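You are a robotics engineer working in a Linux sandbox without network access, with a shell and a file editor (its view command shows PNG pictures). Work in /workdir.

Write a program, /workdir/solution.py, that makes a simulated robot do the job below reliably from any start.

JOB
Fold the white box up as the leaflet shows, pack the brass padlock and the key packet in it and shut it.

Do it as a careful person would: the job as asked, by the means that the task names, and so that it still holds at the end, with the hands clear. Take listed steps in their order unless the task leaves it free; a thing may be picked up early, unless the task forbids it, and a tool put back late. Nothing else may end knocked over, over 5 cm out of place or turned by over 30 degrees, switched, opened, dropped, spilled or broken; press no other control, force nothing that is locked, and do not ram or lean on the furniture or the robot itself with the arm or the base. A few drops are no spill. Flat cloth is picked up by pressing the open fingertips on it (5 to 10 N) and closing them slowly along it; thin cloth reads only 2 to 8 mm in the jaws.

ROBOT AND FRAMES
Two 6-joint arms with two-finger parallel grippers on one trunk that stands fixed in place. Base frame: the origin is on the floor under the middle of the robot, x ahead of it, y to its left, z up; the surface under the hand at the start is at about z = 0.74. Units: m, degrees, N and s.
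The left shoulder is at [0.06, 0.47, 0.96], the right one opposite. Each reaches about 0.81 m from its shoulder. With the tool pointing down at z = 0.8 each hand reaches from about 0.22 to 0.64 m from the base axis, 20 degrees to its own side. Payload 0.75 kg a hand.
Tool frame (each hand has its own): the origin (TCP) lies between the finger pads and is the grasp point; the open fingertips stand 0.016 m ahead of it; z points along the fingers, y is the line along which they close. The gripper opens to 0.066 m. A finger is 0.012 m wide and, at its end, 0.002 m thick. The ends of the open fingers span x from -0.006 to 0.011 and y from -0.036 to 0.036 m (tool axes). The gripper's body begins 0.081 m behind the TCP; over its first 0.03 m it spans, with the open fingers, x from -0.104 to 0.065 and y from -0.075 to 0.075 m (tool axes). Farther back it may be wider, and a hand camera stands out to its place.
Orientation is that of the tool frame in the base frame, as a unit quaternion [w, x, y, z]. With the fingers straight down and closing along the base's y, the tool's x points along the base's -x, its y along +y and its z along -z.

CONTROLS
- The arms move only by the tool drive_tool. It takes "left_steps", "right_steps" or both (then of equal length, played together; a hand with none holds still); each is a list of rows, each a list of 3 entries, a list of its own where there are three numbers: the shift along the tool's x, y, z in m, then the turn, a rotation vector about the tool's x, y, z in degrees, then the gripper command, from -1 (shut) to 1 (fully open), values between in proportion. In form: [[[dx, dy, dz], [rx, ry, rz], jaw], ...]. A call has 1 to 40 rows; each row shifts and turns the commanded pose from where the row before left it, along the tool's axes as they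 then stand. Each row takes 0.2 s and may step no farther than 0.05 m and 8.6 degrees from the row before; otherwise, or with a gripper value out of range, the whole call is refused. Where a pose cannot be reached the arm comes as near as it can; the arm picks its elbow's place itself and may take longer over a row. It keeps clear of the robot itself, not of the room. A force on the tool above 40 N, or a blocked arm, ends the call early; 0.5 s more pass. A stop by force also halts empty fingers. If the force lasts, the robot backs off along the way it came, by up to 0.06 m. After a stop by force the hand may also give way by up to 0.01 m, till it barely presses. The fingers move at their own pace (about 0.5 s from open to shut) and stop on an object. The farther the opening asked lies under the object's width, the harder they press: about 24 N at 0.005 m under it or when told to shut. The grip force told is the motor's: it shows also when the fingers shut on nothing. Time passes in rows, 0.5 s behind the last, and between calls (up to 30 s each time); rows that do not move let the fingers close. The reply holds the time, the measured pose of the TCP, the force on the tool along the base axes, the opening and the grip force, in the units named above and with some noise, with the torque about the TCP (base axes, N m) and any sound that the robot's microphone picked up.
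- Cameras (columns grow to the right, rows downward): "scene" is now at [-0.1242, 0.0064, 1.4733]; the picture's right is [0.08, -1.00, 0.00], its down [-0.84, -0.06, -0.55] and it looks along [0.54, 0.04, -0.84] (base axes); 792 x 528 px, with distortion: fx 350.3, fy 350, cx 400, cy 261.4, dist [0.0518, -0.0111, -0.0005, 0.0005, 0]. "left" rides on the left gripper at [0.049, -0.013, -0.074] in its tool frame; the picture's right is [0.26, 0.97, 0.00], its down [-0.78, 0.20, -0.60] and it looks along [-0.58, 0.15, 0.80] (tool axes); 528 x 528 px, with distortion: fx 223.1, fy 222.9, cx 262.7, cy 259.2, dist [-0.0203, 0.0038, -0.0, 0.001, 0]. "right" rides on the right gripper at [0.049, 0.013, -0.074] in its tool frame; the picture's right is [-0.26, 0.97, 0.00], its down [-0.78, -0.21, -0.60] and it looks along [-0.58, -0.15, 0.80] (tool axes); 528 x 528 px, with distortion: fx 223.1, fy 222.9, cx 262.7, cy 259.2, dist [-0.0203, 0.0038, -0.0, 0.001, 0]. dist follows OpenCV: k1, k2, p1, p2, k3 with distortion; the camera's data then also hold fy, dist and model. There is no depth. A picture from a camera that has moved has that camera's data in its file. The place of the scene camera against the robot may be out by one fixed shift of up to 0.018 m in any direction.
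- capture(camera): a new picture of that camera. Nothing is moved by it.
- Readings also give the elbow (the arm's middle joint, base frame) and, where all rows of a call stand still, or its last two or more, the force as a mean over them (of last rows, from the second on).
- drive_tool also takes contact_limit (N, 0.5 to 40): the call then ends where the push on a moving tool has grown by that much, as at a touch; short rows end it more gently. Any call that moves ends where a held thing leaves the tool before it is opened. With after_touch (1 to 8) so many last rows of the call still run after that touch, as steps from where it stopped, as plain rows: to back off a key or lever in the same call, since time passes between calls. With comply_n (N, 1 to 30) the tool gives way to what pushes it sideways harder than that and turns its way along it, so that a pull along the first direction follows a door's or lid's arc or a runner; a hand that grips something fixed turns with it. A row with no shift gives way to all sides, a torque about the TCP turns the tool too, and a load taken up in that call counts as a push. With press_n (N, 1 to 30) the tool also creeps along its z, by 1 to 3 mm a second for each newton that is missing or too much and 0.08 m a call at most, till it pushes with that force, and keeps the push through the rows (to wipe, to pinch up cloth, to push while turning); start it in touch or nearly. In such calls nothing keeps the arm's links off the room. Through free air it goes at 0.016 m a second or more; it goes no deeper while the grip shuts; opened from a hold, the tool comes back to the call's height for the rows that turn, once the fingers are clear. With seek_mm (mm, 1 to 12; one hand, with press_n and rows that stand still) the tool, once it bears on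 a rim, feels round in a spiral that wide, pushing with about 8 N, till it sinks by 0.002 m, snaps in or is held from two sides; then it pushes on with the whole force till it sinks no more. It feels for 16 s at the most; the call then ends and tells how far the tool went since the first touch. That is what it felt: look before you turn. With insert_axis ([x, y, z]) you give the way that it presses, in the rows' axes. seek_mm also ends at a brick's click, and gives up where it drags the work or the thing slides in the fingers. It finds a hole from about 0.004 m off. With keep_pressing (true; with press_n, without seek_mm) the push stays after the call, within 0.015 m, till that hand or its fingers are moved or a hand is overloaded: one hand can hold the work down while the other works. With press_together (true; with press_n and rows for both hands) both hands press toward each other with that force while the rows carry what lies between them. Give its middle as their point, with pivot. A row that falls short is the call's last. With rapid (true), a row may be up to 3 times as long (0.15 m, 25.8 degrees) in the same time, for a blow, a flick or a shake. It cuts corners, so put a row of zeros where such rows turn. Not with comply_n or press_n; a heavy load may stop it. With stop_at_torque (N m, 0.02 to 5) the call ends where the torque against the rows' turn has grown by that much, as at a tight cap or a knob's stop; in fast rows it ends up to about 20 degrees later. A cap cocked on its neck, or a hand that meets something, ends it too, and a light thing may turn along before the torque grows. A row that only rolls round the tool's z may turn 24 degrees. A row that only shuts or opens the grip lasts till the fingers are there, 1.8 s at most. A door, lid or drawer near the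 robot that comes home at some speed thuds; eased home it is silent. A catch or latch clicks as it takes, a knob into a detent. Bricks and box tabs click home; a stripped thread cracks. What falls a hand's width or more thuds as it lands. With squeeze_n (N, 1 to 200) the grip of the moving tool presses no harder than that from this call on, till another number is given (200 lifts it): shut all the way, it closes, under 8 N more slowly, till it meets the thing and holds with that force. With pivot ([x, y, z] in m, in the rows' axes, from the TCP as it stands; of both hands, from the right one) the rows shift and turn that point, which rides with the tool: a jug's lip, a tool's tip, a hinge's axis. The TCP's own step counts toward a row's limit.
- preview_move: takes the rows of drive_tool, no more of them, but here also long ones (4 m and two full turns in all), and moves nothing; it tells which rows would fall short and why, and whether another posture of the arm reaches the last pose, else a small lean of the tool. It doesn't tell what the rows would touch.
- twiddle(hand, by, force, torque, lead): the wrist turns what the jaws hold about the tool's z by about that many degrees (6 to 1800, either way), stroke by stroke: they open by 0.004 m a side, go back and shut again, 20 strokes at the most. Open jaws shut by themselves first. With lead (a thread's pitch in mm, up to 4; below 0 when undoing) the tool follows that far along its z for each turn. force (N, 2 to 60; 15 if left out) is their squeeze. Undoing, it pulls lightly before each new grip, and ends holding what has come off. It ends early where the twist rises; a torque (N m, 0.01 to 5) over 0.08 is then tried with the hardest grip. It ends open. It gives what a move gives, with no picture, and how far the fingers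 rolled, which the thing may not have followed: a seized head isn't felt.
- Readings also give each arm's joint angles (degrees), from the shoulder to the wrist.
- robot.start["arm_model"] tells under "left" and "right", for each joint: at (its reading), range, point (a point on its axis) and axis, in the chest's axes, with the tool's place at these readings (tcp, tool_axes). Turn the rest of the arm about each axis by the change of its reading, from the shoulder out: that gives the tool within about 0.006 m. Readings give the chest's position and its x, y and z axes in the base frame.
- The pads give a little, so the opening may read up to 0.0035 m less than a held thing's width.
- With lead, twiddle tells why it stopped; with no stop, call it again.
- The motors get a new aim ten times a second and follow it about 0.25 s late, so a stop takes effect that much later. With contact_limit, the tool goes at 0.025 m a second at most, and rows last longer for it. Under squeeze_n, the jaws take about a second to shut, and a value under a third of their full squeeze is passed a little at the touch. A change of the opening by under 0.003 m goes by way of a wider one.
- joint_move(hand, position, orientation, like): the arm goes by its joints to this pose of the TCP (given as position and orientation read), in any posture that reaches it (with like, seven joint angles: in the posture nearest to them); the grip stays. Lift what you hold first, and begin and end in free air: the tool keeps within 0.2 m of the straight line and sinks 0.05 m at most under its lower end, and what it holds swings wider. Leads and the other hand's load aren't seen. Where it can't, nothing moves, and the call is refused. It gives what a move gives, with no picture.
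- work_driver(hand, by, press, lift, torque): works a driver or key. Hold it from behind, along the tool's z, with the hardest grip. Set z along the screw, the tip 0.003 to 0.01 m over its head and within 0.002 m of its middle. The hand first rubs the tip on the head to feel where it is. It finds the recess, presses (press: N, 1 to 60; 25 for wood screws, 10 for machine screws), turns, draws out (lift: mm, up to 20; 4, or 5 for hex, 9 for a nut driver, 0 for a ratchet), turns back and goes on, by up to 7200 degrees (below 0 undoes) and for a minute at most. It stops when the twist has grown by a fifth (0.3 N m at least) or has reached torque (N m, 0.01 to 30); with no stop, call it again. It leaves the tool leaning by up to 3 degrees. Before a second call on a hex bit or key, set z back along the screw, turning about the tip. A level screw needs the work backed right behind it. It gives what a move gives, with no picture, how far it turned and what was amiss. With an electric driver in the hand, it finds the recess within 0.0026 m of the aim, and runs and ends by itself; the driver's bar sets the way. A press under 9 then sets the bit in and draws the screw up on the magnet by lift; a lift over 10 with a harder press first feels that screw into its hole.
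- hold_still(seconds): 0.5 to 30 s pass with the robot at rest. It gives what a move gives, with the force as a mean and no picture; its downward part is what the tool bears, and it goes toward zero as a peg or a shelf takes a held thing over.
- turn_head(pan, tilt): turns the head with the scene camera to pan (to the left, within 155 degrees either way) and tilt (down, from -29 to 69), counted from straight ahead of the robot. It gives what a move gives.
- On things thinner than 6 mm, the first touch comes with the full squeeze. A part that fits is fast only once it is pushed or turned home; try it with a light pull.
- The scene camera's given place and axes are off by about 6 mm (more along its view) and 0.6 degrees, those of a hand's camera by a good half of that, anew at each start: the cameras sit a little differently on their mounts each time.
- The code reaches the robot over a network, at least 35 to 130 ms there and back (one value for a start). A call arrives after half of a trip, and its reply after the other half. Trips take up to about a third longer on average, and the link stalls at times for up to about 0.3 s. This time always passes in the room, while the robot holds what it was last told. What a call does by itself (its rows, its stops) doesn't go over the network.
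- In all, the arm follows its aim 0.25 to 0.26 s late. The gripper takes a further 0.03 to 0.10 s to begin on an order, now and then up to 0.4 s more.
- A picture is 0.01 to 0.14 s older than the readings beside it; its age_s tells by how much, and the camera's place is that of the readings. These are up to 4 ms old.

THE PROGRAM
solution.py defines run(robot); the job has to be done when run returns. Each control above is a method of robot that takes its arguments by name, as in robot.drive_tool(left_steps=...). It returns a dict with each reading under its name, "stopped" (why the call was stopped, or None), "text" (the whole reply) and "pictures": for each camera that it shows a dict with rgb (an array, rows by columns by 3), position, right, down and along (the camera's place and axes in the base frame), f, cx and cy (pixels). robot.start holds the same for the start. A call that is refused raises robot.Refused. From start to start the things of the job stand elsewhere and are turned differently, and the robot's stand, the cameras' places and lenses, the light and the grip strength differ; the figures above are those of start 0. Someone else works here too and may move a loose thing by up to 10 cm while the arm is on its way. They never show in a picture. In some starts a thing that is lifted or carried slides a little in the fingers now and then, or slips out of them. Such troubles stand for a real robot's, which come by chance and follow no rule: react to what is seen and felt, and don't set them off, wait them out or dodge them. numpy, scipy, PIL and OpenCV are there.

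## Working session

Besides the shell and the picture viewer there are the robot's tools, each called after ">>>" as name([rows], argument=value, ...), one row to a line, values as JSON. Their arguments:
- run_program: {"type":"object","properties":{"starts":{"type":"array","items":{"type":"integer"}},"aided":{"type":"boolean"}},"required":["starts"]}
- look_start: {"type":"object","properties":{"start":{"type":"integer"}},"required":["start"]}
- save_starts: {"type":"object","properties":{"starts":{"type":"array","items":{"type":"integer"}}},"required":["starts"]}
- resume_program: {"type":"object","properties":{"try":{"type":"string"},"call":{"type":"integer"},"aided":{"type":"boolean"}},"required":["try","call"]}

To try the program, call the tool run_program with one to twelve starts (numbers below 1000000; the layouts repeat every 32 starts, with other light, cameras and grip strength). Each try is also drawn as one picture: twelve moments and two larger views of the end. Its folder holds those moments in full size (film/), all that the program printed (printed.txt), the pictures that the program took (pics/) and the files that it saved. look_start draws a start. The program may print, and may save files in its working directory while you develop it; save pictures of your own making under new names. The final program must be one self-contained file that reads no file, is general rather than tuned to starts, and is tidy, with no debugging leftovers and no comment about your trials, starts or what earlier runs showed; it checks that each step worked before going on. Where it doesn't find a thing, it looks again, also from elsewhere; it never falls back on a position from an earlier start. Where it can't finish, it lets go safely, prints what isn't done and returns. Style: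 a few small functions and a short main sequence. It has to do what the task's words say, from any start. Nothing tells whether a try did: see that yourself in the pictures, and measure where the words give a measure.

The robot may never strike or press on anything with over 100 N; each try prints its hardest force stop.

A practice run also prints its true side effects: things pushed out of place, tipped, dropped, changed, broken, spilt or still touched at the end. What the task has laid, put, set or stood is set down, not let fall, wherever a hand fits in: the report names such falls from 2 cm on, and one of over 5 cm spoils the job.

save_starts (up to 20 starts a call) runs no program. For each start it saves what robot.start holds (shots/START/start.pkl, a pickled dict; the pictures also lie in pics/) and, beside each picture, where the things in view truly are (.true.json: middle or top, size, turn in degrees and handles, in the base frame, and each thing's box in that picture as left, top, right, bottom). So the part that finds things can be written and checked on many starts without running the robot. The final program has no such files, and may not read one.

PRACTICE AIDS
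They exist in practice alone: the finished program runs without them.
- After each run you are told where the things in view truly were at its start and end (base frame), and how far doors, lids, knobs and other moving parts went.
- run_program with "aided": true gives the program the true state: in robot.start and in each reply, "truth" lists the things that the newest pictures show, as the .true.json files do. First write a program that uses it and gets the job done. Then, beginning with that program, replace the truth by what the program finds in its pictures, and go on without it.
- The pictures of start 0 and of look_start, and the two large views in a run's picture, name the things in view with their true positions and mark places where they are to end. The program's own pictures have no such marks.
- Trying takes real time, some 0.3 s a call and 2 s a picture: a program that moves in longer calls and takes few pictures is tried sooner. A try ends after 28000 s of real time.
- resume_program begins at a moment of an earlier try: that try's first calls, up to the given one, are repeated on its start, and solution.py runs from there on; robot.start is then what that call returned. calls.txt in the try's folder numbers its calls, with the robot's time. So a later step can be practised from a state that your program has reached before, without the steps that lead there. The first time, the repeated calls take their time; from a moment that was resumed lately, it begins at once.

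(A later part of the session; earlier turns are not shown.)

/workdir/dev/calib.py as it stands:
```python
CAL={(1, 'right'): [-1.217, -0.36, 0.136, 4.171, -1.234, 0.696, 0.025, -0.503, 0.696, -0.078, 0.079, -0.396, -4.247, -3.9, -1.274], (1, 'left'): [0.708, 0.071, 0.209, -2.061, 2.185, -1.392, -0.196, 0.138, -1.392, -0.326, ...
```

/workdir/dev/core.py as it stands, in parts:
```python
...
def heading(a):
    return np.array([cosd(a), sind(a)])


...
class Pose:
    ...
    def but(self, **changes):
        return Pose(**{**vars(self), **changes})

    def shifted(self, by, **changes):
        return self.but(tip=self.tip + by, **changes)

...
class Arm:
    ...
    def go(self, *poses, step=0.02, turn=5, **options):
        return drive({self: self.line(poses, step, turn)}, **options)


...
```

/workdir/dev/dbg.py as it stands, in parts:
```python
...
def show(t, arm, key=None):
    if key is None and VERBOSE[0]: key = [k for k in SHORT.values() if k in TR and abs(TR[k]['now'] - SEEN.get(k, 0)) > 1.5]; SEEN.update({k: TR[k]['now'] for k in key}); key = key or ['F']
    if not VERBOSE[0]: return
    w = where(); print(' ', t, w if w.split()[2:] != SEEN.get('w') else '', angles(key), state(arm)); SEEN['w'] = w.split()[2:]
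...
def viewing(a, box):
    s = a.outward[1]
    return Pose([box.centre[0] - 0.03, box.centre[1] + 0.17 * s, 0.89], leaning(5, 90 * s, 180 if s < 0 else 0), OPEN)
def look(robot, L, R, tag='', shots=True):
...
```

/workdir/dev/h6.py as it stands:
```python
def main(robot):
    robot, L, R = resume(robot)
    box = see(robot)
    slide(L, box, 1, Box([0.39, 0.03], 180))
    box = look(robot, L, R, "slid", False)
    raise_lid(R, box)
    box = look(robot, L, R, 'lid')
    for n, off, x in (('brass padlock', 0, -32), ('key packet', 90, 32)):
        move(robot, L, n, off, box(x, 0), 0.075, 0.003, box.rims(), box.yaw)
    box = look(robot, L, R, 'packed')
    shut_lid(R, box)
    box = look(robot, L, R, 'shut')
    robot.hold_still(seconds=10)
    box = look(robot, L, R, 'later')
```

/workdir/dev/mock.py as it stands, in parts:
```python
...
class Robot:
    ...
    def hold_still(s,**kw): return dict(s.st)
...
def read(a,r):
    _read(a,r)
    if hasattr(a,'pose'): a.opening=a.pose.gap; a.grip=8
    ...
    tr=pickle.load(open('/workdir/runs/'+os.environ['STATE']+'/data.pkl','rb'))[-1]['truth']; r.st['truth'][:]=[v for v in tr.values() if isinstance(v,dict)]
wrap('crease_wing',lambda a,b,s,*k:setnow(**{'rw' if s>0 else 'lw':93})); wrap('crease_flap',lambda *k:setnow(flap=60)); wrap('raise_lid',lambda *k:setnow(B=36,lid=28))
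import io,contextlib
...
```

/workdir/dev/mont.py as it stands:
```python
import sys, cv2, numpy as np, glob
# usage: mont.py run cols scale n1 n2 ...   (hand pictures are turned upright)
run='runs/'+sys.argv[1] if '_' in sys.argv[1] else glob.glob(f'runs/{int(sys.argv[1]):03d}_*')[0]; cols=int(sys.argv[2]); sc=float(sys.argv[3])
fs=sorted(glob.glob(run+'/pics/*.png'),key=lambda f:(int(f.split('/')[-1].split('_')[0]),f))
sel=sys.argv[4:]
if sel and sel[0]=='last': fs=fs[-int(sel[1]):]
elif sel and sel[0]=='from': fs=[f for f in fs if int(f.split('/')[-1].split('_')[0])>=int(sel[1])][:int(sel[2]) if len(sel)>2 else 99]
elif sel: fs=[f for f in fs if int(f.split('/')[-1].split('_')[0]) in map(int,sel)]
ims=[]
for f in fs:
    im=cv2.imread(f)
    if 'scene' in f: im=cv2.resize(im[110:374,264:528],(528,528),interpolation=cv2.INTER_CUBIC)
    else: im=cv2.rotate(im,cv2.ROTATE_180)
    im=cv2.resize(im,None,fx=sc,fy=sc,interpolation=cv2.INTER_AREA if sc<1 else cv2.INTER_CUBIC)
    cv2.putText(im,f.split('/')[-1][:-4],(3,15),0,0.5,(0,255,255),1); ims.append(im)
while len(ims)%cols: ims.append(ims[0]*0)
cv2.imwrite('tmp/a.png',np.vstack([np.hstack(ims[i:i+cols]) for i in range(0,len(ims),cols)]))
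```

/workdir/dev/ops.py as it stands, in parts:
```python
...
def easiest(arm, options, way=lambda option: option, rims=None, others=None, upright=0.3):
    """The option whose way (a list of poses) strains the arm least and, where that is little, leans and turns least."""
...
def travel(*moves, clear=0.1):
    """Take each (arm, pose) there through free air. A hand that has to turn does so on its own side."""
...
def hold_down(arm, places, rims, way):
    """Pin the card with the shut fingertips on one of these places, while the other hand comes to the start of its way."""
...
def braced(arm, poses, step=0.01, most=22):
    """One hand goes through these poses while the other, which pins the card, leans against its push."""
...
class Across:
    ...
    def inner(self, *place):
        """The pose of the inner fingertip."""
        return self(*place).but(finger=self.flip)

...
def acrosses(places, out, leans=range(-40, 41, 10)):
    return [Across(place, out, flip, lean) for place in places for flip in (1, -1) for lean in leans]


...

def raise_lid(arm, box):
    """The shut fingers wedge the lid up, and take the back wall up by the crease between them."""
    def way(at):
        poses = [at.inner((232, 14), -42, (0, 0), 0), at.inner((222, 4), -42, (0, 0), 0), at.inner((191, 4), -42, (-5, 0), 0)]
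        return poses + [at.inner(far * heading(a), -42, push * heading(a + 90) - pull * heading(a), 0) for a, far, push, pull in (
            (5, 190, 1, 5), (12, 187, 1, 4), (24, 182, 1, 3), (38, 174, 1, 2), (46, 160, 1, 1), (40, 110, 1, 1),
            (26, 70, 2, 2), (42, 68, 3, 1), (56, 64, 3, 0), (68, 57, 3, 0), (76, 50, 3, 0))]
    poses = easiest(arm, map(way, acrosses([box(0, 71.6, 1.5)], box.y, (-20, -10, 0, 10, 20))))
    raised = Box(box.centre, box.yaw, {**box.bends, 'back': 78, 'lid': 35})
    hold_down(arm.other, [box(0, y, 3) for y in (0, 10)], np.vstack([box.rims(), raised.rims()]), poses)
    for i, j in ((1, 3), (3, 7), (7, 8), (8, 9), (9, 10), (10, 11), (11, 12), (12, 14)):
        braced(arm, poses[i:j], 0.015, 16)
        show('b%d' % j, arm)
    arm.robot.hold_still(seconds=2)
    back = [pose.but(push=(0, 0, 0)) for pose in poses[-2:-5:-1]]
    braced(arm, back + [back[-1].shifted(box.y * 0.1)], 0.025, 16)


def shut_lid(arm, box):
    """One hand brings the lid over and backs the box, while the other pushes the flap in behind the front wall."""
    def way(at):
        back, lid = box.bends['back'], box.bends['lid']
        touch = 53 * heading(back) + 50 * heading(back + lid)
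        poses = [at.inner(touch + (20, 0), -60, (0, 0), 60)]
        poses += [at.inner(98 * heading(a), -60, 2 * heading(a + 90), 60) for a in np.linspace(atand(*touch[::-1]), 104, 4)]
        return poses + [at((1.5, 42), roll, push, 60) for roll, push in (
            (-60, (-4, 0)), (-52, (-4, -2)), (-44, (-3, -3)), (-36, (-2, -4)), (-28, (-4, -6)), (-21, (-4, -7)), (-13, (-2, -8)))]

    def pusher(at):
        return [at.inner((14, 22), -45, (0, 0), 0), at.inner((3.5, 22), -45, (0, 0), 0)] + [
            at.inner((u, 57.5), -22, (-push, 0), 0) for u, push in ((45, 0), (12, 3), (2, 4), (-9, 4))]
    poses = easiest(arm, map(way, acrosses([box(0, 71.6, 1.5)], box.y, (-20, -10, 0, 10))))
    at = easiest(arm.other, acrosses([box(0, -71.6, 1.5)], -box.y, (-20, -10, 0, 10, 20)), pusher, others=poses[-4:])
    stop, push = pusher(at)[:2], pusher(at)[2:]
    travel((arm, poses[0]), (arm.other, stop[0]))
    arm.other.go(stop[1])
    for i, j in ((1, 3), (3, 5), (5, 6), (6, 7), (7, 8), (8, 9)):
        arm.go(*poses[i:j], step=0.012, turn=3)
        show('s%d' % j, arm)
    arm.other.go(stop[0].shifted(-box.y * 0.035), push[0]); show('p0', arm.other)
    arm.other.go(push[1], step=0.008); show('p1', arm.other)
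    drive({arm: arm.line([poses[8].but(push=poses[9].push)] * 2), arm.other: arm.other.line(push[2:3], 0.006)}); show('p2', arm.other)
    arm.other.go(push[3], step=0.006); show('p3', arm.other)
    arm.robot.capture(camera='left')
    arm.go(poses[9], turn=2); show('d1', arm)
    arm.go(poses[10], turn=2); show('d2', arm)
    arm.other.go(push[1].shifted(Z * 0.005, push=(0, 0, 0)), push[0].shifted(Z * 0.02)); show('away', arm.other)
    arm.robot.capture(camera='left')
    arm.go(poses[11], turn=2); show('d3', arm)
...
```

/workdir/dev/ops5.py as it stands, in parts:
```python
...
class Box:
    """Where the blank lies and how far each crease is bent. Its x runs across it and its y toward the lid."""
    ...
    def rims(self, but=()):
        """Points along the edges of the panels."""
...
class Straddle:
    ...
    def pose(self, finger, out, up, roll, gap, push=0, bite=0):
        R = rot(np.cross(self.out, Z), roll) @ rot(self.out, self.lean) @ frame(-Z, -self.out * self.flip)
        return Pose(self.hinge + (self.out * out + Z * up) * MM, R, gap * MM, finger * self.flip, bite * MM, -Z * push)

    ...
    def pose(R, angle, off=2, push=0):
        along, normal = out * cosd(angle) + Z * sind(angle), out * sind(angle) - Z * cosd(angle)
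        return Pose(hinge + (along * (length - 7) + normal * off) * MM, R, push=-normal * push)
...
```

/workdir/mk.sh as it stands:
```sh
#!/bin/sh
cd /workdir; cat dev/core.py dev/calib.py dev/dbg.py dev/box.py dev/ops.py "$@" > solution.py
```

>>> resume_program(try="066_start23", call=178, aided=true)

```text
start 23: the program ran to its end; ended at 448 s after 36 calls; force stops 1, the hardest at 40 N; side effects: none; picture: runs/069_start23/film.png
truly, at the start (base frame, m): white box middle [0.424, -0.049, 0.741], turned -173.0 degrees; brass padlock middle [0.382, 0.335, 0.748], turned -17.0 degrees; white box inside top [0.424, -0.051, 0.743], turned -173.0 degrees; key packet middle [0.422, 0.204, 0.748], turned -35.0 degrees; white box right side middle [0.312, -0.062, 0.741], turned to -0.0 degrees (shut 90.0, open 0.0); white box right front ear middle [0.3, 0.034, 0.741], turned to -0.0 degrees (shut 90.0, open 0.0); white box right back ear middle [0.323, -0.159, 0.741], turned to 0.0 degrees (shut 90.0, open 0.0); white box front wall middle [0.413, 0.048, 0.741], turned to -0.0 degrees (shut 90.0, open 0.0); white box back wall middle [0.436, -0.147, 0.741], turned to -0.0 degrees (shut 90.0, open 0.0); white box wall top middle [0.409, 0.078, 0.741], turned to -0.0 degrees (shut 90.0, open 0.0); white box inner wall middle [0.406, 0.107, 0.741], turned to -0.0 degrees (shut 90.0, open 0.0); white box left side middle [0.536, -0.036, 0.741], turned to -0.0 degrees (shut 90.0, open 0.0); white box right lid wing middle [0.345, -0.254, 0.741], turned to 0.0 degrees (shut 90.0, open 0.0); white box left front ear middle [0.525, 0.061, 0.741], turned to -0.0 degrees (shut 90.0, open 0.0); white box lid middle [0.446, -0.239, 0.741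], turned to -0.0 degrees (shut 90.0, open 0.0); white box left back ear middle [0.548, -0.133, 0.741], turned to 0.0 degrees (shut 90.0, open 0.0)
truly, at the end (base frame, m): white box middle [0.412, 0.092, 0.741], turned 166.0 degrees; brass padlock middle [0.439, 0.08, 0.751], turned -14.0 degrees; white box inside top [0.412, 0.091, 0.743], turned 166.0 degrees; key packet middle [0.381, 0.097, 0.751], turned -103.0 degrees; white box wall top middle [0.429, 0.159, 0.794], turned to 93.2 degrees (shut 90.0, open 0.0); white box inner wall middle [0.428, 0.155, 0.768], turned to 86.0 degrees (shut 90.0, open 0.0); white box front wall middle [0.43, 0.162, 0.768], turned to 89.5 degrees (shut 90.0, open 0.0); white box lid middle [0.373, -0.067, 0.806], turned to 40.7 degrees (shut 90.0, open 0.0); white box lid flap middle [0.366, -0.097, 0.879], turned to 60.8 degrees (shut 90.0, open 0.0); white box left lid wing middle [0.455, -0.072, 0.82], turned to 95.3 degrees (shut 90.0, open 0.0); white box right side middle [0.328, 0.113, 0.768], turned to 90.1 degrees (shut 90.0, open 0.0); white box right lid wing middle [0.297, -0.033, 0.82], turned to 88.1 degrees (shut 90.0, open 0.0); white box left side middle [0.496, 0.072, 0.768], turned to 90.1 degrees (shut 90.0, open 0.0); white box back wall middle [0.389, -0.003, 0.747], turned to 12.2 degrees (shut 90.0, open 0.0); white box right back ear middle [0.341, 0.04, 0.768], turned to 90.4 degrees (shut 90.0, open 0.0); white box left back ear middle [0.451, 0.012, 0.768], turned to 88.3 degrees (shut 90.0, open 0.0)
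truly, parts that move: white box right side turns from 90 (shut) to 0 (open) degrees: -0 at the start, -0 to 90.2 on the way, 90.1 at the end; white box right front ear turns from 90 (shut) to 0 (open) degrees: -0 at the start, -0 to 89.6 on the way, 89.6 at the end; white box right back ear turns from 90 (shut) to 0 (open) degrees: 0 at the start, 0 to 98.2 on the way, 90.4 at the end; white box front wall turns from 90 (shut) to 0 (open) degrees: -0 at the start, -0 to 89.5 on the way, 89.5 at the end; white box back wall turns from 90 (shut) to 0 (open) degrees: -0 at the start, -0 to 32.4 on the way, 12.2 at the end; white box wall top turns from 90 (shut) to 0 (open) degrees: -0 at the start, -0 to 93.2 on the way, 93.2 at the end; white box inner wall turns from 90 (shut) to 0 (open) degrees: -0 at the start, -0 to 91.9 on the way, 86 at the end; white box left side turns from 90 (shut) to 0 (open) degrees: -0 at the start, -0 to 90.2 on the way, 90.1 at the end
slid t392 box 390 35 741 -179.0 t0 R=90 L=90 rf=90 rb=90 lb=88 F=90 T=87 I=92 rw=88 lw=96 flap=60 l0.10
  b3 t400 box 390 34 741 -180.0 t0 R=90 L=90 rf=90 rb=90 lb=88 F=90 T=87 I=92 rw=88 lw=96 flap=72 r e[ 0 -1  0] r[0 0 0] F[-8 -8  6] g0.0/16
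  b7 t403 box 391 34 741 -179.0 t0 B=9 lid=41 flap=61 r e[ 1 -3  2] r[0 0 0] F[ 0 -2 -6] g0.0/16
  b8  B=-0 lid=64 r e[ 1 -3  3] r[0 0 0] F[ -8 -10   9] g0.0/16
  b9 t405 box 391 35 741 -179.0 t0 lid=61 r e[0 1 0] r[0 0 0] F[-8 -7  4] g0.0/16
  b10  B=2 lid=73 r e[ 1 -2  2] r[0 0 0] F[ -9 -11   6] g0.0/16
  b11  B=18 r e[ 2 -3  1] r[ 0  0 -1] F[ 0 -3 -2] g0.0/16
  b12  B=29 lid=81 r e[ 3 -2  2] r[ 0  0 -1] F[-2 -4 -5] g0.0/16
  b14 t410 box 398 42 741 -176.0 t0 rb=96 lb=94 B=32 r e[ 16 -15   9] r[ 0 -1 -2] F[-13 -26  18] g0.0/16
lid t420 box 388 69 741 175.0 t0 R=90 L=90 rf=90 lf=90 rb=91 lb=88 F=90 T=87 I=92 B=13 lid=45 rw=88 lw=95 flap=61 r0.33 l0.50
packed t443 box 388 70 741 175.0 t0 R=90 L=90 rf=90 lf=90 rb=91 lb=88 F=90 T=87 I=92 B=14 lid=56 rw=88 lw=95 flap=61 l0.47 l0.26
  ! 447.6 stopped in row 15 (left hand): the force on the tool passed its limit at 40 N (the readings are from after the stop); the commanded pose is now the measured one
TROUBLE the arms were stopped: stopped in row 15 (left hand): the force on the tool passed its limit at 40 N (the readings are from after the stop); the commanded pose is now the measured one t448 box 412 92 741 166.0 t0 R=90 L=90 rf=90 lf=90 rb=90 lb=88 F=90 T=93 I=86 B=12 lid=41 rw=88 lw=95 flap=61 r0.90[ 0.62  0.9   0.72  0.41 -1.82] l0.40
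```

```bash
cd /workdir; python3 - <<'E'
s=open('dev/ops.py').read()
i=s.index('def raise_lid'); j=s.index("    arm.other.go(push[1], step=0.008)")
new='''def raise_lid(arm, box):
    """The shut fingers lift the lid by its end, go down along it, and take the back wall up by the crease between them."""
    def way(at):
        poses = [at.inner((232, 14), -42, (0, 0), 0), at.inner((222, 4), -42, (0, 0), 0), at.inner((191, 4), -42, (-5, 0), 0)]
        return poses + [at.inner(far * heading(a), roll, push * heading(a + 90) - pull * heading(a), 0) for a, far, roll, push, pull in (
            (5, 190, -42, 1, 5), (12, 187, -42, 1, 4), (24, 182, -44, 1, 3), (33, 172, -50, 1, 1), (26, 110, -50, 0, 1),
            (8, 60, -50, 0, 4), (20, 58, -50, 3, 4), (34, 57, -50, 3, 3), (50, 54, -50, 3, 1), (66, 49, -50, 3, 0))]
    poses = easiest(arm, map(way, acrosses([box(0, 71.6, 1.5)], box.y, (-20, -10, 0, 10, 20))))
    raised = Box(box.centre, box.yaw, {**box.bends, 'back': 68, 'lid': 40})
    hold_down(arm.other, [box(0, y, 3) for y in (0, 10)], np.vstack([box.rims(), raised.rims()]), poses)
    for i, j in ((1, 3), (3, 7), (7, 8), (8, 9), (9, 10), (10, 11), (11, 12), (12, 13)):
        braced(arm, poses[i:j], 0.012, 16)
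        show('b%d' % j, arm)
    arm.robot.hold_still(seconds=2)
    back = [pose.but(push=(0, 0, 0)) for pose in poses[-2:-4:-1]]
    braced(arm, back + [back[-1].shifted(box.y * 0.17)], 0.025, 16)


def shut_lid(arm, box):
    """One hand brings the lid over and backs the box, while the other pushes the flap in behind the front wall."""
    def way(at):
        back = box.bends['back']
        poses = [at.inner(54 * heading(back) + (u, 0), -50, (0, 0), 0) for u in (170, 8)]
        poses += [at.inner(far * heading(a), roll, push * heading(a + 90), 0) for a, far, roll, push in (
            (back + 12, 54, -50, 2), (back / 2 + 48, 51, -54, 3), (86, 49, -58, 4))]
        return poses + [at((1.5, z), roll, push, gap) for z, roll, push, gap in (
            (46, -58, (-4, 0), 22), (42, -52, (-4, -1), 40), (42, -42, (-3, -2), 57), (42, -35, (-2, -3), 60),
            (42, -28, (-4, -5), 60), (42, -21, (-4, -7), 60), (42, -13, (-2, -8), 60))]

    def pusher(at):
        return [at.inner((-5, 66), -52, (0, 0), 0), at.inner((-5, 54), -52, (0, -16), 0)] + [
            at.inner((u, 57.5), -22, (-push, 0), 0) for u, push in ((45, 0), (12, 3), (2, 4), (-9, 4))]
    poses = easiest(arm, map(way, acrosses([box(0, 71.6, 1.5)], box.y, (-20, -10, 0, 10))))
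    at = easiest(arm.other, acrosses([box(0, -71.6, 1.5)], -box.y, (-20, -10, 0, 10, 20)), pusher, others=poses[-4:])
    stop, push = pusher(at)[:2], pusher(at)[2:]
    travel((arm, poses[0]), (arm.other, stop[0]))
    arm.other.go(stop[1].but(push=(0, 0, 0)), stop[1], step=0.006); show('pin', arm.other)
    for i, j in ((1, 3), (3, 5), (5, 6), (6, 7), (7, 8)):
        arm.go(*poses[i:j], step=0.015 if i == 1 else 0.01, turn=3)
        show('s%d' % j, arm)
    arm.other.go(stop[1].but(push=(0, 0, 0)), stop[0].shifted(-box.y * 0.05), push[0]); show('p0', arm.other)
    arm.go(poses[8], turn=3); show('s9', arm)
'''
open('dev/ops.py','w').write(s[:i]+new+s[j:])
s=open('dev/dbg.py').read()
s=s.replace("box.centre[1] + 0.17 * s, 0.89]","box.centre[1] + (0.31 if s < 0 and box.bends.get('back', 0) + box.bends.get('lid', 0) > 20 else 0.17) * s, 0.89]")
open('dev/dbg.py','w').write(s)
E
./mk.sh dev/h6.py; sed -i "s/setnow(B=36,lid=28)/setnow(B=30,lid=38)/" dev/mock.py; STATE=066_start23 python3 dev/mock.py 23 v | cut -c1-250 | grep -E '^(slid|rw|lw|flap|lid|TROUBLE|packed|shut|ok|left|right)'
```

```text
slid t0 box 390 30 740 180 t0 R=90 L=90 rf=90 rb=90 lb=88 F=90 T=87 I=92 lid=34 rw=89 lw=95 flap=62 l0.16
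lid t0 box 390 30 740 180 t0 R=90 L=90 rf=90 rb=90 lb=88 F=90 T=87 I=92 B=30 lid=38 rw=89 lw=95 flap=62 r0.53 l0.49
packed t0 box 390 30 740 180 t0 R=90 L=90 rf=90 rb=90 lb=88 F=90 T=87 I=92 B=30 lid=38 rw=89 lw=95 flap=62 l0.42 l0.53
shut t0 box 390 30 740 180 t0 R=90 L=90 rf=90 rb=90 lb=88 F=90 T=87 I=92 B=30 lid=38 rw=89 lw=95 flap=62 r0.53 l0.55
ok rows 524
left [ -58.    4.   64.  -67.   29. -146.] [-17.  50. 123.   0.  96.  55.]
right [  9.   6.  51.  -0.  37. -66.] [ 55.  48. 121.  94.  98.  55.]
```

>>> resume_program(try="066_start23", call=178, aided=true)

```text
start 23: the program ran to its end; ended at 406 s after 12 calls; force stops 1, the hardest at 40 N; side effects: pk box is still touched; pk box lid is still touched; pk box flap is still touched; picture: runs/070_start23/film.png
truly, at the start (base frame, m): white box middle [0.424, -0.049, 0.741], turned -173.0 degrees; brass padlock middle [0.382, 0.335, 0.748], turned -17.0 degrees; white box inside top [0.424, -0.051, 0.743], turned -173.0 degrees; key packet middle [0.422, 0.204, 0.748], turned -35.0 degrees; white box right side middle [0.312, -0.062, 0.741], turned to -0.0 degrees (shut 90.0, open 0.0); white box right front ear middle [0.3, 0.034, 0.741], turned to -0.0 degrees (shut 90.0, open 0.0); white box right back ear middle [0.323, -0.159, 0.741], turned to 0.0 degrees (shut 90.0, open 0.0); white box front wall middle [0.413, 0.048, 0.741], turned to -0.0 degrees (shut 90.0, open 0.0); white box back wall middle [0.436, -0.147, 0.741], turned to -0.0 degrees (shut 90.0, open 0.0); white box wall top middle [0.409, 0.078, 0.741], turned to -0.0 degrees (shut 90.0, open 0.0); white box inner wall middle [0.406, 0.107, 0.741], turned to -0.0 degrees (shut 90.0, open 0.0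); white box left side middle [0.536, -0.036, 0.741], turned to -0.0 degrees (shut 90.0, open 0.0); white box right lid wing middle [0.345, -0.254, 0.741], turned to 0.0 degrees (shut 90.0, open 0.0); white box left front ear middle [0.525, 0.061, 0.741], turned to -0.0 degrees (shut 90.0, open 0.0); white box lid middle [0.446, -0.239, 0.741], turned to -0.0 degrees (shut 90.0, open 0.0); white box left back ear middle [0.548, -0.133, 0.741], turned to 0.0 degrees (shut 90.0, open 0.0)
truly, at the end (base frame, m): white box middle [0.399, 0.049, 0.741], turned -175.0 degrees; brass padlock middle [0.457, 0.272, 0.748], turned 0.0 degrees; white box inside top [0.399, 0.047, 0.743], turned -175.0 degrees; key packet middle [0.328, 0.27, 0.748], turned -90.0 degrees; white box lid flap middle [0.422, -0.191, 0.832], turned to 59.9 degrees (shut 90.0, open 0.0); white box inner wall middle [0.393, 0.113, 0.769], turned to 91.9 degrees (shut 90.0, open 0.0); white box front wall middle [0.392, 0.12, 0.768], turned to 89.5 degrees (shut 90.0, open 0.0); white box wall top middle [0.392, 0.117, 0.795], turned to 87.3 degrees (shut 90.0, open 0.0); white box right side middle [0.313, 0.041, 0.768], turned to 90.1 degrees (shut 90.0, open 0.0); white box lid middle [0.416, -0.133, 0.777], turned to 25.8 degrees (shut 90.0, open 0.0); white box right back ear middle [0.349, -0.024, 0.768], turned to 90.1 degrees (shut 90.0, open 0.0); white box left side middle [0.485, 0.057, 0.768], turned to 90.2 degrees (shut 90.0, open 0.0); white box left back ear middle [0.462, -0.015, 0.768], turned to 88.0 degrees (shut 90.0, open 0.0); white box left front ear middle [0.449, 0.122, 0.768], turned to 89.6 degrees (shut 90.0, open 0.0); white box back wall middle [0.408, -0.049, 0.743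], turned to 3.6 degrees (shut 90.0, open 0.0); white box left lid wing middle [0.495, -0.118, 0.796], turned to 95.4 degrees (shut 90.0, open 0.0)
truly, parts that move: white box right side turns from 90 (shut) to 0 (open) degrees: -0 at the start, -0 to 90.2 on the way, 90.1 at the end; white box right front ear turns from 90 (shut) to 0 (open) degrees: -0 at the start, -0 to 89.6 on the way, 89.6 at the end; white box right back ear turns from 90 (shut) to 0 (open) degrees: 0 at the start, 0 to 90.5 on the way, 90.1 at the end; white box front wall turns from 90 (shut) to 0 (open) degrees: -0 at the start, -0 to 89.5 on the way, 89.5 at the end; white box back wall turns from 90 (shut) to 0 (open) degrees: -0 at the start, -0 to 3.6 on the way, 3.6 at the end; white box wall top turns from 90 (shut) to 0 (open) degrees: -0 at the start, -0 to 87.3 on the way, 87.3 at the end; white box inner wall turns from 90 (shut) to 0 (open) degrees: -0 at the start, -0 to 91.9 on the way, 91.9 at the end; white box left side turns from 90 (shut) to 0 (open) degrees: -0 at the start, -0 to 90.2 on the way, 90.2 at the end
slid t392 box 389 34 742 -180.0 t0 R=90 L=90 rf=90 rb=90 lb=88 F=90 T=87 I=92 rw=88 lw=96 flap=60 l0.10
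  b3 t401 box 389 34 741 -180.0 t0 R=90 L=90 rf=90 rb=90 lb=88 F=90 T=87 I=92 rw=88 lw=96 flap=73 r e[0 0 0] r[0 0 0] F[-7 -8  6] g0.0/16
  b7  B=4 lid=43 flap=61 r e[ 1 -3  4] r[0 0 0] F[-3 -3 -3] g0.0/16
  ! 405.9 stopped in row 6 (left hand): the force on the tool passed its limit at 40 N (the readings are from after the stop); the commanded pose is now the measured one
TROUBLE the arms were stopped: stopped in row 6 (left hand): the force on the tool passed its limit at 40 N (the readings are from after the stop); the commanded pose is now the measured one t406 box 399 49 741 -175.0 t0 R=90 L=90 rf=90 rb=90 lb=88 F=90 T=87 I=92 B=4 lid=26 rw=88 lw=95 flap=60 r0.53 l0.50
```

```bash
cd /workdir; python3 - <<'E'
s=open('dev/ops.py').read()
i=s.index('def raise_lid'); j=s.index("    def pusher(at):")
new='''def lifting(at, start):
    """The shut fingers come in under the lid's end, which stands at this angle, and take it up with the back wall."""
    poses = [at.inner(186 * heading(start) + (u, -14), -42, (0, 0), 0) for u in (50, 0)]
    poses += [at.inner(186 * heading(a) - (4, 14), -42, heading(a + 90), 0) for a in np.linspace(start + 3, 62, 6)]
    return poses + [at.inner(far * heading(a), -42, 1.4 * heading(a + 90), 0) for a, far in ((76, 158), (92, 148))]


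def raise_lid(arm, box):
    """A first stroke on the flap leaves the lid's end off the table, and a second stands the back wall up."""
    def first(at):
        return [at.inner((232, 14), -42, (0, 0), 0), at.inner((222, 4), -42, (0, 0), 0)] + [
            at.inner(190.5 * heading(a), -42, heading(a + 90) - pull * heading(a), 0) for a, pull in ((1.2, 4), (6, 4), (15, 3), (24, 2), (33, 2), (42, 2))]
    at = easiest(arm, acrosses([box(0, 71.6, 1.5)], box.y, (-20, -10, 0, 10, 20)), lambda at: first(at) + lifting(at, 5.5))
    raised = Box(box.centre, box.yaw, {**box.bends, 'back': 85, 'lid': 15})
    poses = first(at)
    hold_down(arm.other, [box(0, y, 3) for y in (0, 10)], np.vstack([box.rims(), raised.rims()]), poses + lifting(at, 5.5))
    for i, j in ((1, 3), (3, 5), (5, 6), (6, 8)):
        braced(arm, poses[i:j], 0.015, 16)
        show('a%d' % j, arm)
    braced(arm, [at.inner(far * heading(a), -42, (0, 0), 0) for a, far in ((30, 193), (18, 200), (8, 225))], 0.025, 16); show('back', arm)
    poses = lifting(at, 5.5)
    for i, j in ((0, 3), (3, 5), (5, 8), (8, 9), (9, 10)):
        braced(arm, poses[i:j], 0.02, 16)
        show('b%d' % j, arm)
    arm.robot.hold_still(seconds=2)
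    braced(arm, [pose.but(push=(0, 0, 0)) for pose in lifting(at, 30)[-2::-1]], 0.025, 16); show('back', arm)


def shut_lid(arm, box):
    """One hand brings the lid over and backs the box, while the other pushes the flap in behind the front wall."""
    def way(at):
        poses = lifting(at, box.bends['back'] + 0.7 * box.bends['lid'] - 8)
        poses += [at.inner((0, 53) + far * heading(a), -42, 2.5 * heading(a + 90), gap) for a, far, gap in ((110, 75, 20), (127, 60, 50), (140, 54, 62))]
        return poses + [at((1.5, 42), roll, push, gap) for roll, push, gap in (
            (-42, (-3, -2), 58), (-35, (-2, -3), 60), (-28, (-4, -5), 60), (-21, (-4, -7), 60), (-13, (-2, -8), 60))]

'''
s=s[:i]+new+s[j:]
i=s.index("    for i, j in ((1, 3), (3, 5), (5, 6), (6, 7), (7, 8)):"); j=s.index("    arm.other.go(stop[1].but(push=(0, 0, 0)), stop[0].shifted")
s=s[:i]+'''    for i, j in ((1, 8), (8, 10), (10, 11), (11, 12), (12, 13), (13, 14)):
        arm.go(*poses[i:j], step=0.02 if i == 1 else 0.012, turn=3)
        show('s%d' % j, arm)
    poses = poses[6:]
'''+s[j:]
open('dev/ops.py','w').write(s)
E
./mk.sh dev/h6.py; sed -i "s/setnow(B=30,lid=38)/setnow(B=42,lid=5)/" dev/mock.py; STATE=066_start23 python3 dev/mock.py 23 v | cut -c1-250 | grep -E '^(slid|rw|lw|flap|lid|TROUBLE|packed|shut|ok|left|right)'
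```

```text
slid t0 box 390 30 740 180 t0 R=90 L=90 rf=90 rb=90 lb=88 F=90 T=87 I=92 lid=34 rw=89 lw=95 flap=62 l0.16
lid t0 box 390 30 740 180 t0 R=90 L=90 rf=90 rb=90 lb=88 F=90 T=87 I=92 B=42 lid=5 rw=89 lw=95 flap=62 r0.34 l0.49
packed t0 box 390 30 740 180 t0 R=90 L=90 rf=90 rb=90 lb=88 F=90 T=87 I=92 B=42 lid=5 rw=89 lw=95 flap=62 l0.42 l0.53
shut t0 box 390 30 740 180 t0 R=90 L=90 rf=90 rb=90 lb=88 F=90 T=87 I=92 B=42 lid=5 rw=89 lw=95 flap=62 r0.53 l0.55
ok rows 543
left [ -58.    4.   64.  -67.   29. -146.] [-17.  50. 123.   0.  96.  55.]
right [  9.   6.  51.  -0.  37. -66.] [ 55.  48. 121.  72.  98.  55.]
```

>>> resume_program(try="066_start23", call=178, aided=true)

```text
start 23: the program ran to its end; ended at 513 s after 69 calls; force stops 0; side effects: none; picture: runs/071_start23/film.png
truly, at the start (base frame, m): white box middle [0.424, -0.049, 0.741], turned -173.0 degrees; brass padlock middle [0.382, 0.335, 0.748], turned -17.0 degrees; white box inside top [0.424, -0.051, 0.743], turned -173.0 degrees; key packet middle [0.422, 0.204, 0.748], turned -35.0 degrees; white box right side middle [0.312, -0.062, 0.741], turned to -0.0 degrees (shut 90.0, open 0.0); white box right front ear middle [0.3, 0.034, 0.741], turned to -0.0 degrees (shut 90.0, open 0.0); white box right back ear middle [0.323, -0.159, 0.741], turned to 0.0 degrees (shut 90.0, open 0.0); white box front wall middle [0.413, 0.048, 0.741], turned to -0.0 degrees (shut 90.0, open 0.0); white box back wall middle [0.436, -0.147, 0.741], turned to -0.0 degrees (shut 90.0, open 0.0); white box wall top middle [0.409, 0.078, 0.741], turned to -0.0 degrees (shut 90.0, open 0.0); white box inner wall middle [0.406, 0.107, 0.741], turned to -0.0 degrees (shut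 90.0, open 0.0); white box left side middle [0.536, -0.036, 0.741], turned to -0.0 degrees (shut 90.0, open 0.0); white box right lid wing middle [0.345, -0.254, 0.741], turned to 0.0 degrees (shut 90.0, open 0.0); white box left front ear middle [0.525, 0.061, 0.741], turned to -0.0 degrees (shut 90.0, open 0.0); white box lid middle [0.446, -0.239, 0.741], turned to -0.0 degrees (shut 90.0, open 0.0); white box left back ear middle [0.548, -0.133, 0.741], turned to 0.0 degrees (shut 90.0, open 0.0)
truly, at the end (base frame, m): white box wall top middle [0.39, 0.117, 0.794], turned to 90.5 degrees (shut 90.0, open 0.0); white box front wall middle [0.39, 0.121, 0.768], turned to 89.5 degrees (shut 90.0, open 0.0); white box inner wall middle [0.39, 0.113, 0.768], turned to 88.7 degrees (shut 90.0, open 0.0); white box lid middle [0.39, 0.042, 0.791], turned to 95.1 degrees (shut 90.0, open 0.0); white box right side middle [0.303, 0.049, 0.768], turned to 90.1 degrees (shut 90.0, open 0.0); white box right lid wing middle [0.307, 0.044, 0.771], turned to 88.2 degrees (shut 90.0, open 0.0); white box left side middle [0.476, 0.049, 0.768], turned to 90.1 degrees (shut 90.0, open 0.0); white box back wall middle [0.39, -0.024, 0.768], turned to 87.8 degrees (shut 90.0, open 0.0); leaflet middle [0.711, -0.072, 0.873], turned -95.0 degrees; lever key middle [0.365, 0.627, 0.781], turned -90.0 degrees
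truly, parts that move: white box right side turns from 90 (shut) to 0 (open) degrees: -0 at the start, -0 to 90.2 on the way, 90.1 at the end; white box right front ear turns from 90 (shut) to 0 (open) degrees: -0 at the start, -0 to 90.1 on the way, 89.6 at the end; white box right back ear turns from 90 (shut) to 0 (open) degrees: 0 at the start, 0 to 90.5 on the way, 89.5 at the end; white box front wall turns from 90 (shut) to 0 (open) degrees: -0 at the start, -0 to 90.5 on the way, 89.5 at the end; white box back wall turns from 90 (shut) to 0 (open) degrees: -0 at the start, -0 to 90.5 on the way, 87.8 at the end; white box wall top turns from 90 (shut) to 0 (open) degrees: -0 at the start, -0 to 90.6 on the way, 90.5 at the end; white box inner wall turns from 90 (shut) to 0 (open) degrees: -0 at the start, -0 to 91.9 on the way, 88.7 at the end; white box left side turns from 90 (shut) to 0 (open) degrees: -0 at the start, -0 to 90.2 on the way, 90.1 at the end
lid=8 flap=68 r e[1 1 0] r[0 0 0] F[ 6  1 -8] g0.0/16
  a6  B=13 lid=12 r e[ 0 -1  0] r[0 0 0] F[ 0 -2 -8] g0.0/16
  a8 t405 box 389 35 741 -180.0 t0 B=27 lid=16 flap=71 r e[-1  0 -1] r[0 0 0] F[ 1 -2 -8] g0.0/16
  back  B=7 lid=2 flap=61 r e[-1  0  1] r[0 0 0] F[2 0 4] g0.0/17
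  b3  F=90 r e[ 0 -1  2] r[0 0 0] F[ 0 -1 -7] g0.0/17
  b5  B=22 lid=10 r e[-1 -2  1] r[0 0 0] F[ 0 -1 -8] g0.0/16
  b8  B=51 lid=15 r e[ 0 -3 -1] r[0 0 0] F[-1 -3 -6] g0.0/16
  b9 t413 box 390 35 741 -180.0 t0 B=68 lid=14 r e[ 0 -1  1] r[0 0 0] F[-8 -9  1] g0.0/16
  b10  B=84 r e[1 0 2] r[0 0 0] F[-8 -9  1] g0.0/16
  back  B=37 lid=3 r e[0 0 2] r[0 0 0] F[ 9  3 -7] g0.0/16
lid t425 box 388 38 741 -179.0 t0 R=90 L=90 rf=90 rb=90 lb=89 F=90 T=87 I=92 B=37 lid=3 rw=88 lw=96 flap=60 r0.34 l0.50
packed t454 box 388 38 741 -179.0 t0 R=90 L=90 rf=90 rb=90 lb=89 F=90 T=87 I=92 B=37 lid=3 rw=88 lw=96 flap=60 l0.40 l0.46
  pin t460 box 388 38 741 -179.0 t0 F=90 l e[ 2 -1  2] r[ 0 -1  0] F[-7  5 24] g0.1/18
  s8  T=89 B=59 lid=6 r e[-1 -1  2] r[0 0 0] F[-6 -4 -2] g0.0/17
  s10  I=90 B=87 lid=9 r e[0 0 3] r[0 0 0] F[-8 -8  2] g0.0/18
  s11  lb=90 B=90 lid=21 r e[1 1 4] r[0 0 0] F[ -8 -10   5] g20.6/1
  s12 t467 box 388 38 741 -180.0 t0 lid=37 r e[0 3 6] r[0 0 0] F[1 0 6] g50.5/1
  s13  lid=49 r e[-1  2  4] r[0 0 0] F[0 0 8] g62.3/1
  s14  lid=54 r e[0 0 3] r[0 0 0] F[ -7 -10   7] g58.2/2
  p0 t472 box 388 39 741 -179.0 t0 T=90 l e[-1 -1  1] r[0 0 0] F[-11   7   3] g0.1/18
  s9 t474 box 388 42 741 -180.0 t0 lid=61 r e[-1  0  2] r[0 0 0] F[ -8 -10   4] g59.8/0
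  p1  flap=76 l e[0 1 1] r[0 0 1] F[-11  10   2] g0.1/18
  p2  flap=93 l e[-1 -1  1] r[0 0 1] F[-11  11   0] g0.1/18
  p3 t478 box 388 44 741 -180.0 t0 flap=106 l e[-1  2  0] r[0 0 1] F[-12  12   0] g0.1/18
  d1 t480 box 389 48 741 -179.0 t0 flap=114 r e[0 2 7] r[1 0 0] F[-10 -15  12] g59.7/0
  d2 t481 box 390 49 741 -180.0 t0 lid=65 flap=112 r e[ 1  2 10] r[1 0 0] F[ -9 -15  14] g59.3/0
  away t483 box 390 49 741 180.0 t0 B=88 lid=78 flap=95 l e[0 0 1] r[0 0 0] F[12 -7 -6] g0.1/18
  d3  lid=95 flap=85 r e[-3 -1 -4] r[0 1 0] F[ -8 -12   4] g60.2/0
  press  F=90 l e[-3  6 -6] r[1 0 0] F[-4  4  8] g0.1/17
  off  F=90 r e[-1 -1  1] r[0 0 0] F[ 1  1 -6] g59.9/0
  off  F=90 l e[-1  1  0] r[0 0 0] F[ 1 -1 -7] g0.1/17
shut t499 box 390 49 741 180.0 t0 R=90 L=90 rf=90 rb=90 lb=90 F=90 T=90 I=89 B=88 lid=95 rw=88 lw=95 flap=85 r0.59 l0.55
later t512 box 390 49 741 180.0 t0 R=90 L=90 rf=90 rb=90 lb=90 F=90 T=90 I=89 B=88 lid=95 rw=88 lw=95 flap=85
```

View /workdir/runs/071_start23/film.png

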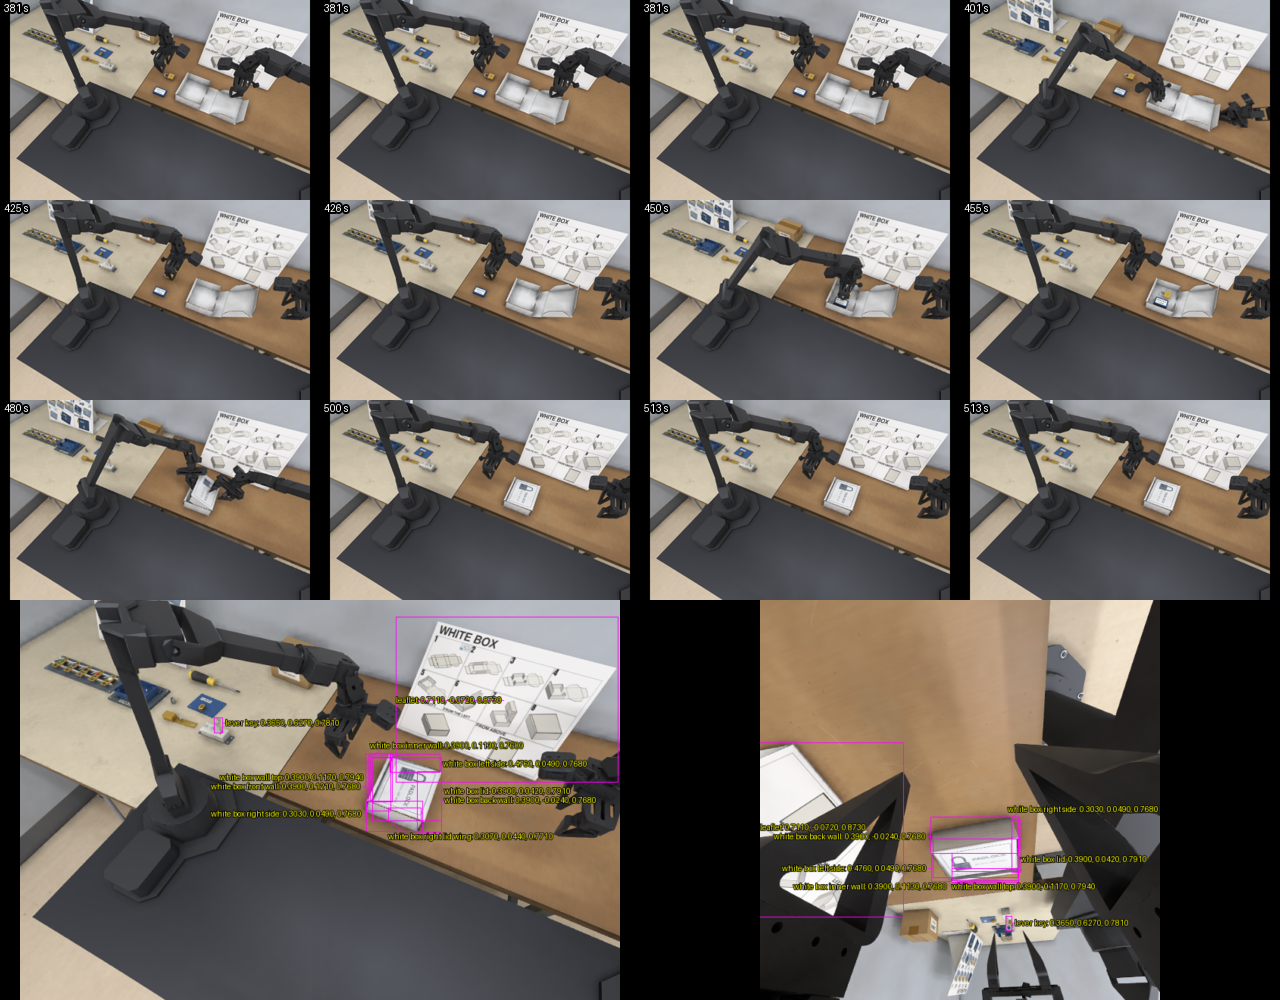

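```bash
cd /workdir
cp dev/ops.py dev/ops7.py; python3 dev/mont.py 071_start23 4 0.6 last 14
```

```text
(no output)
```

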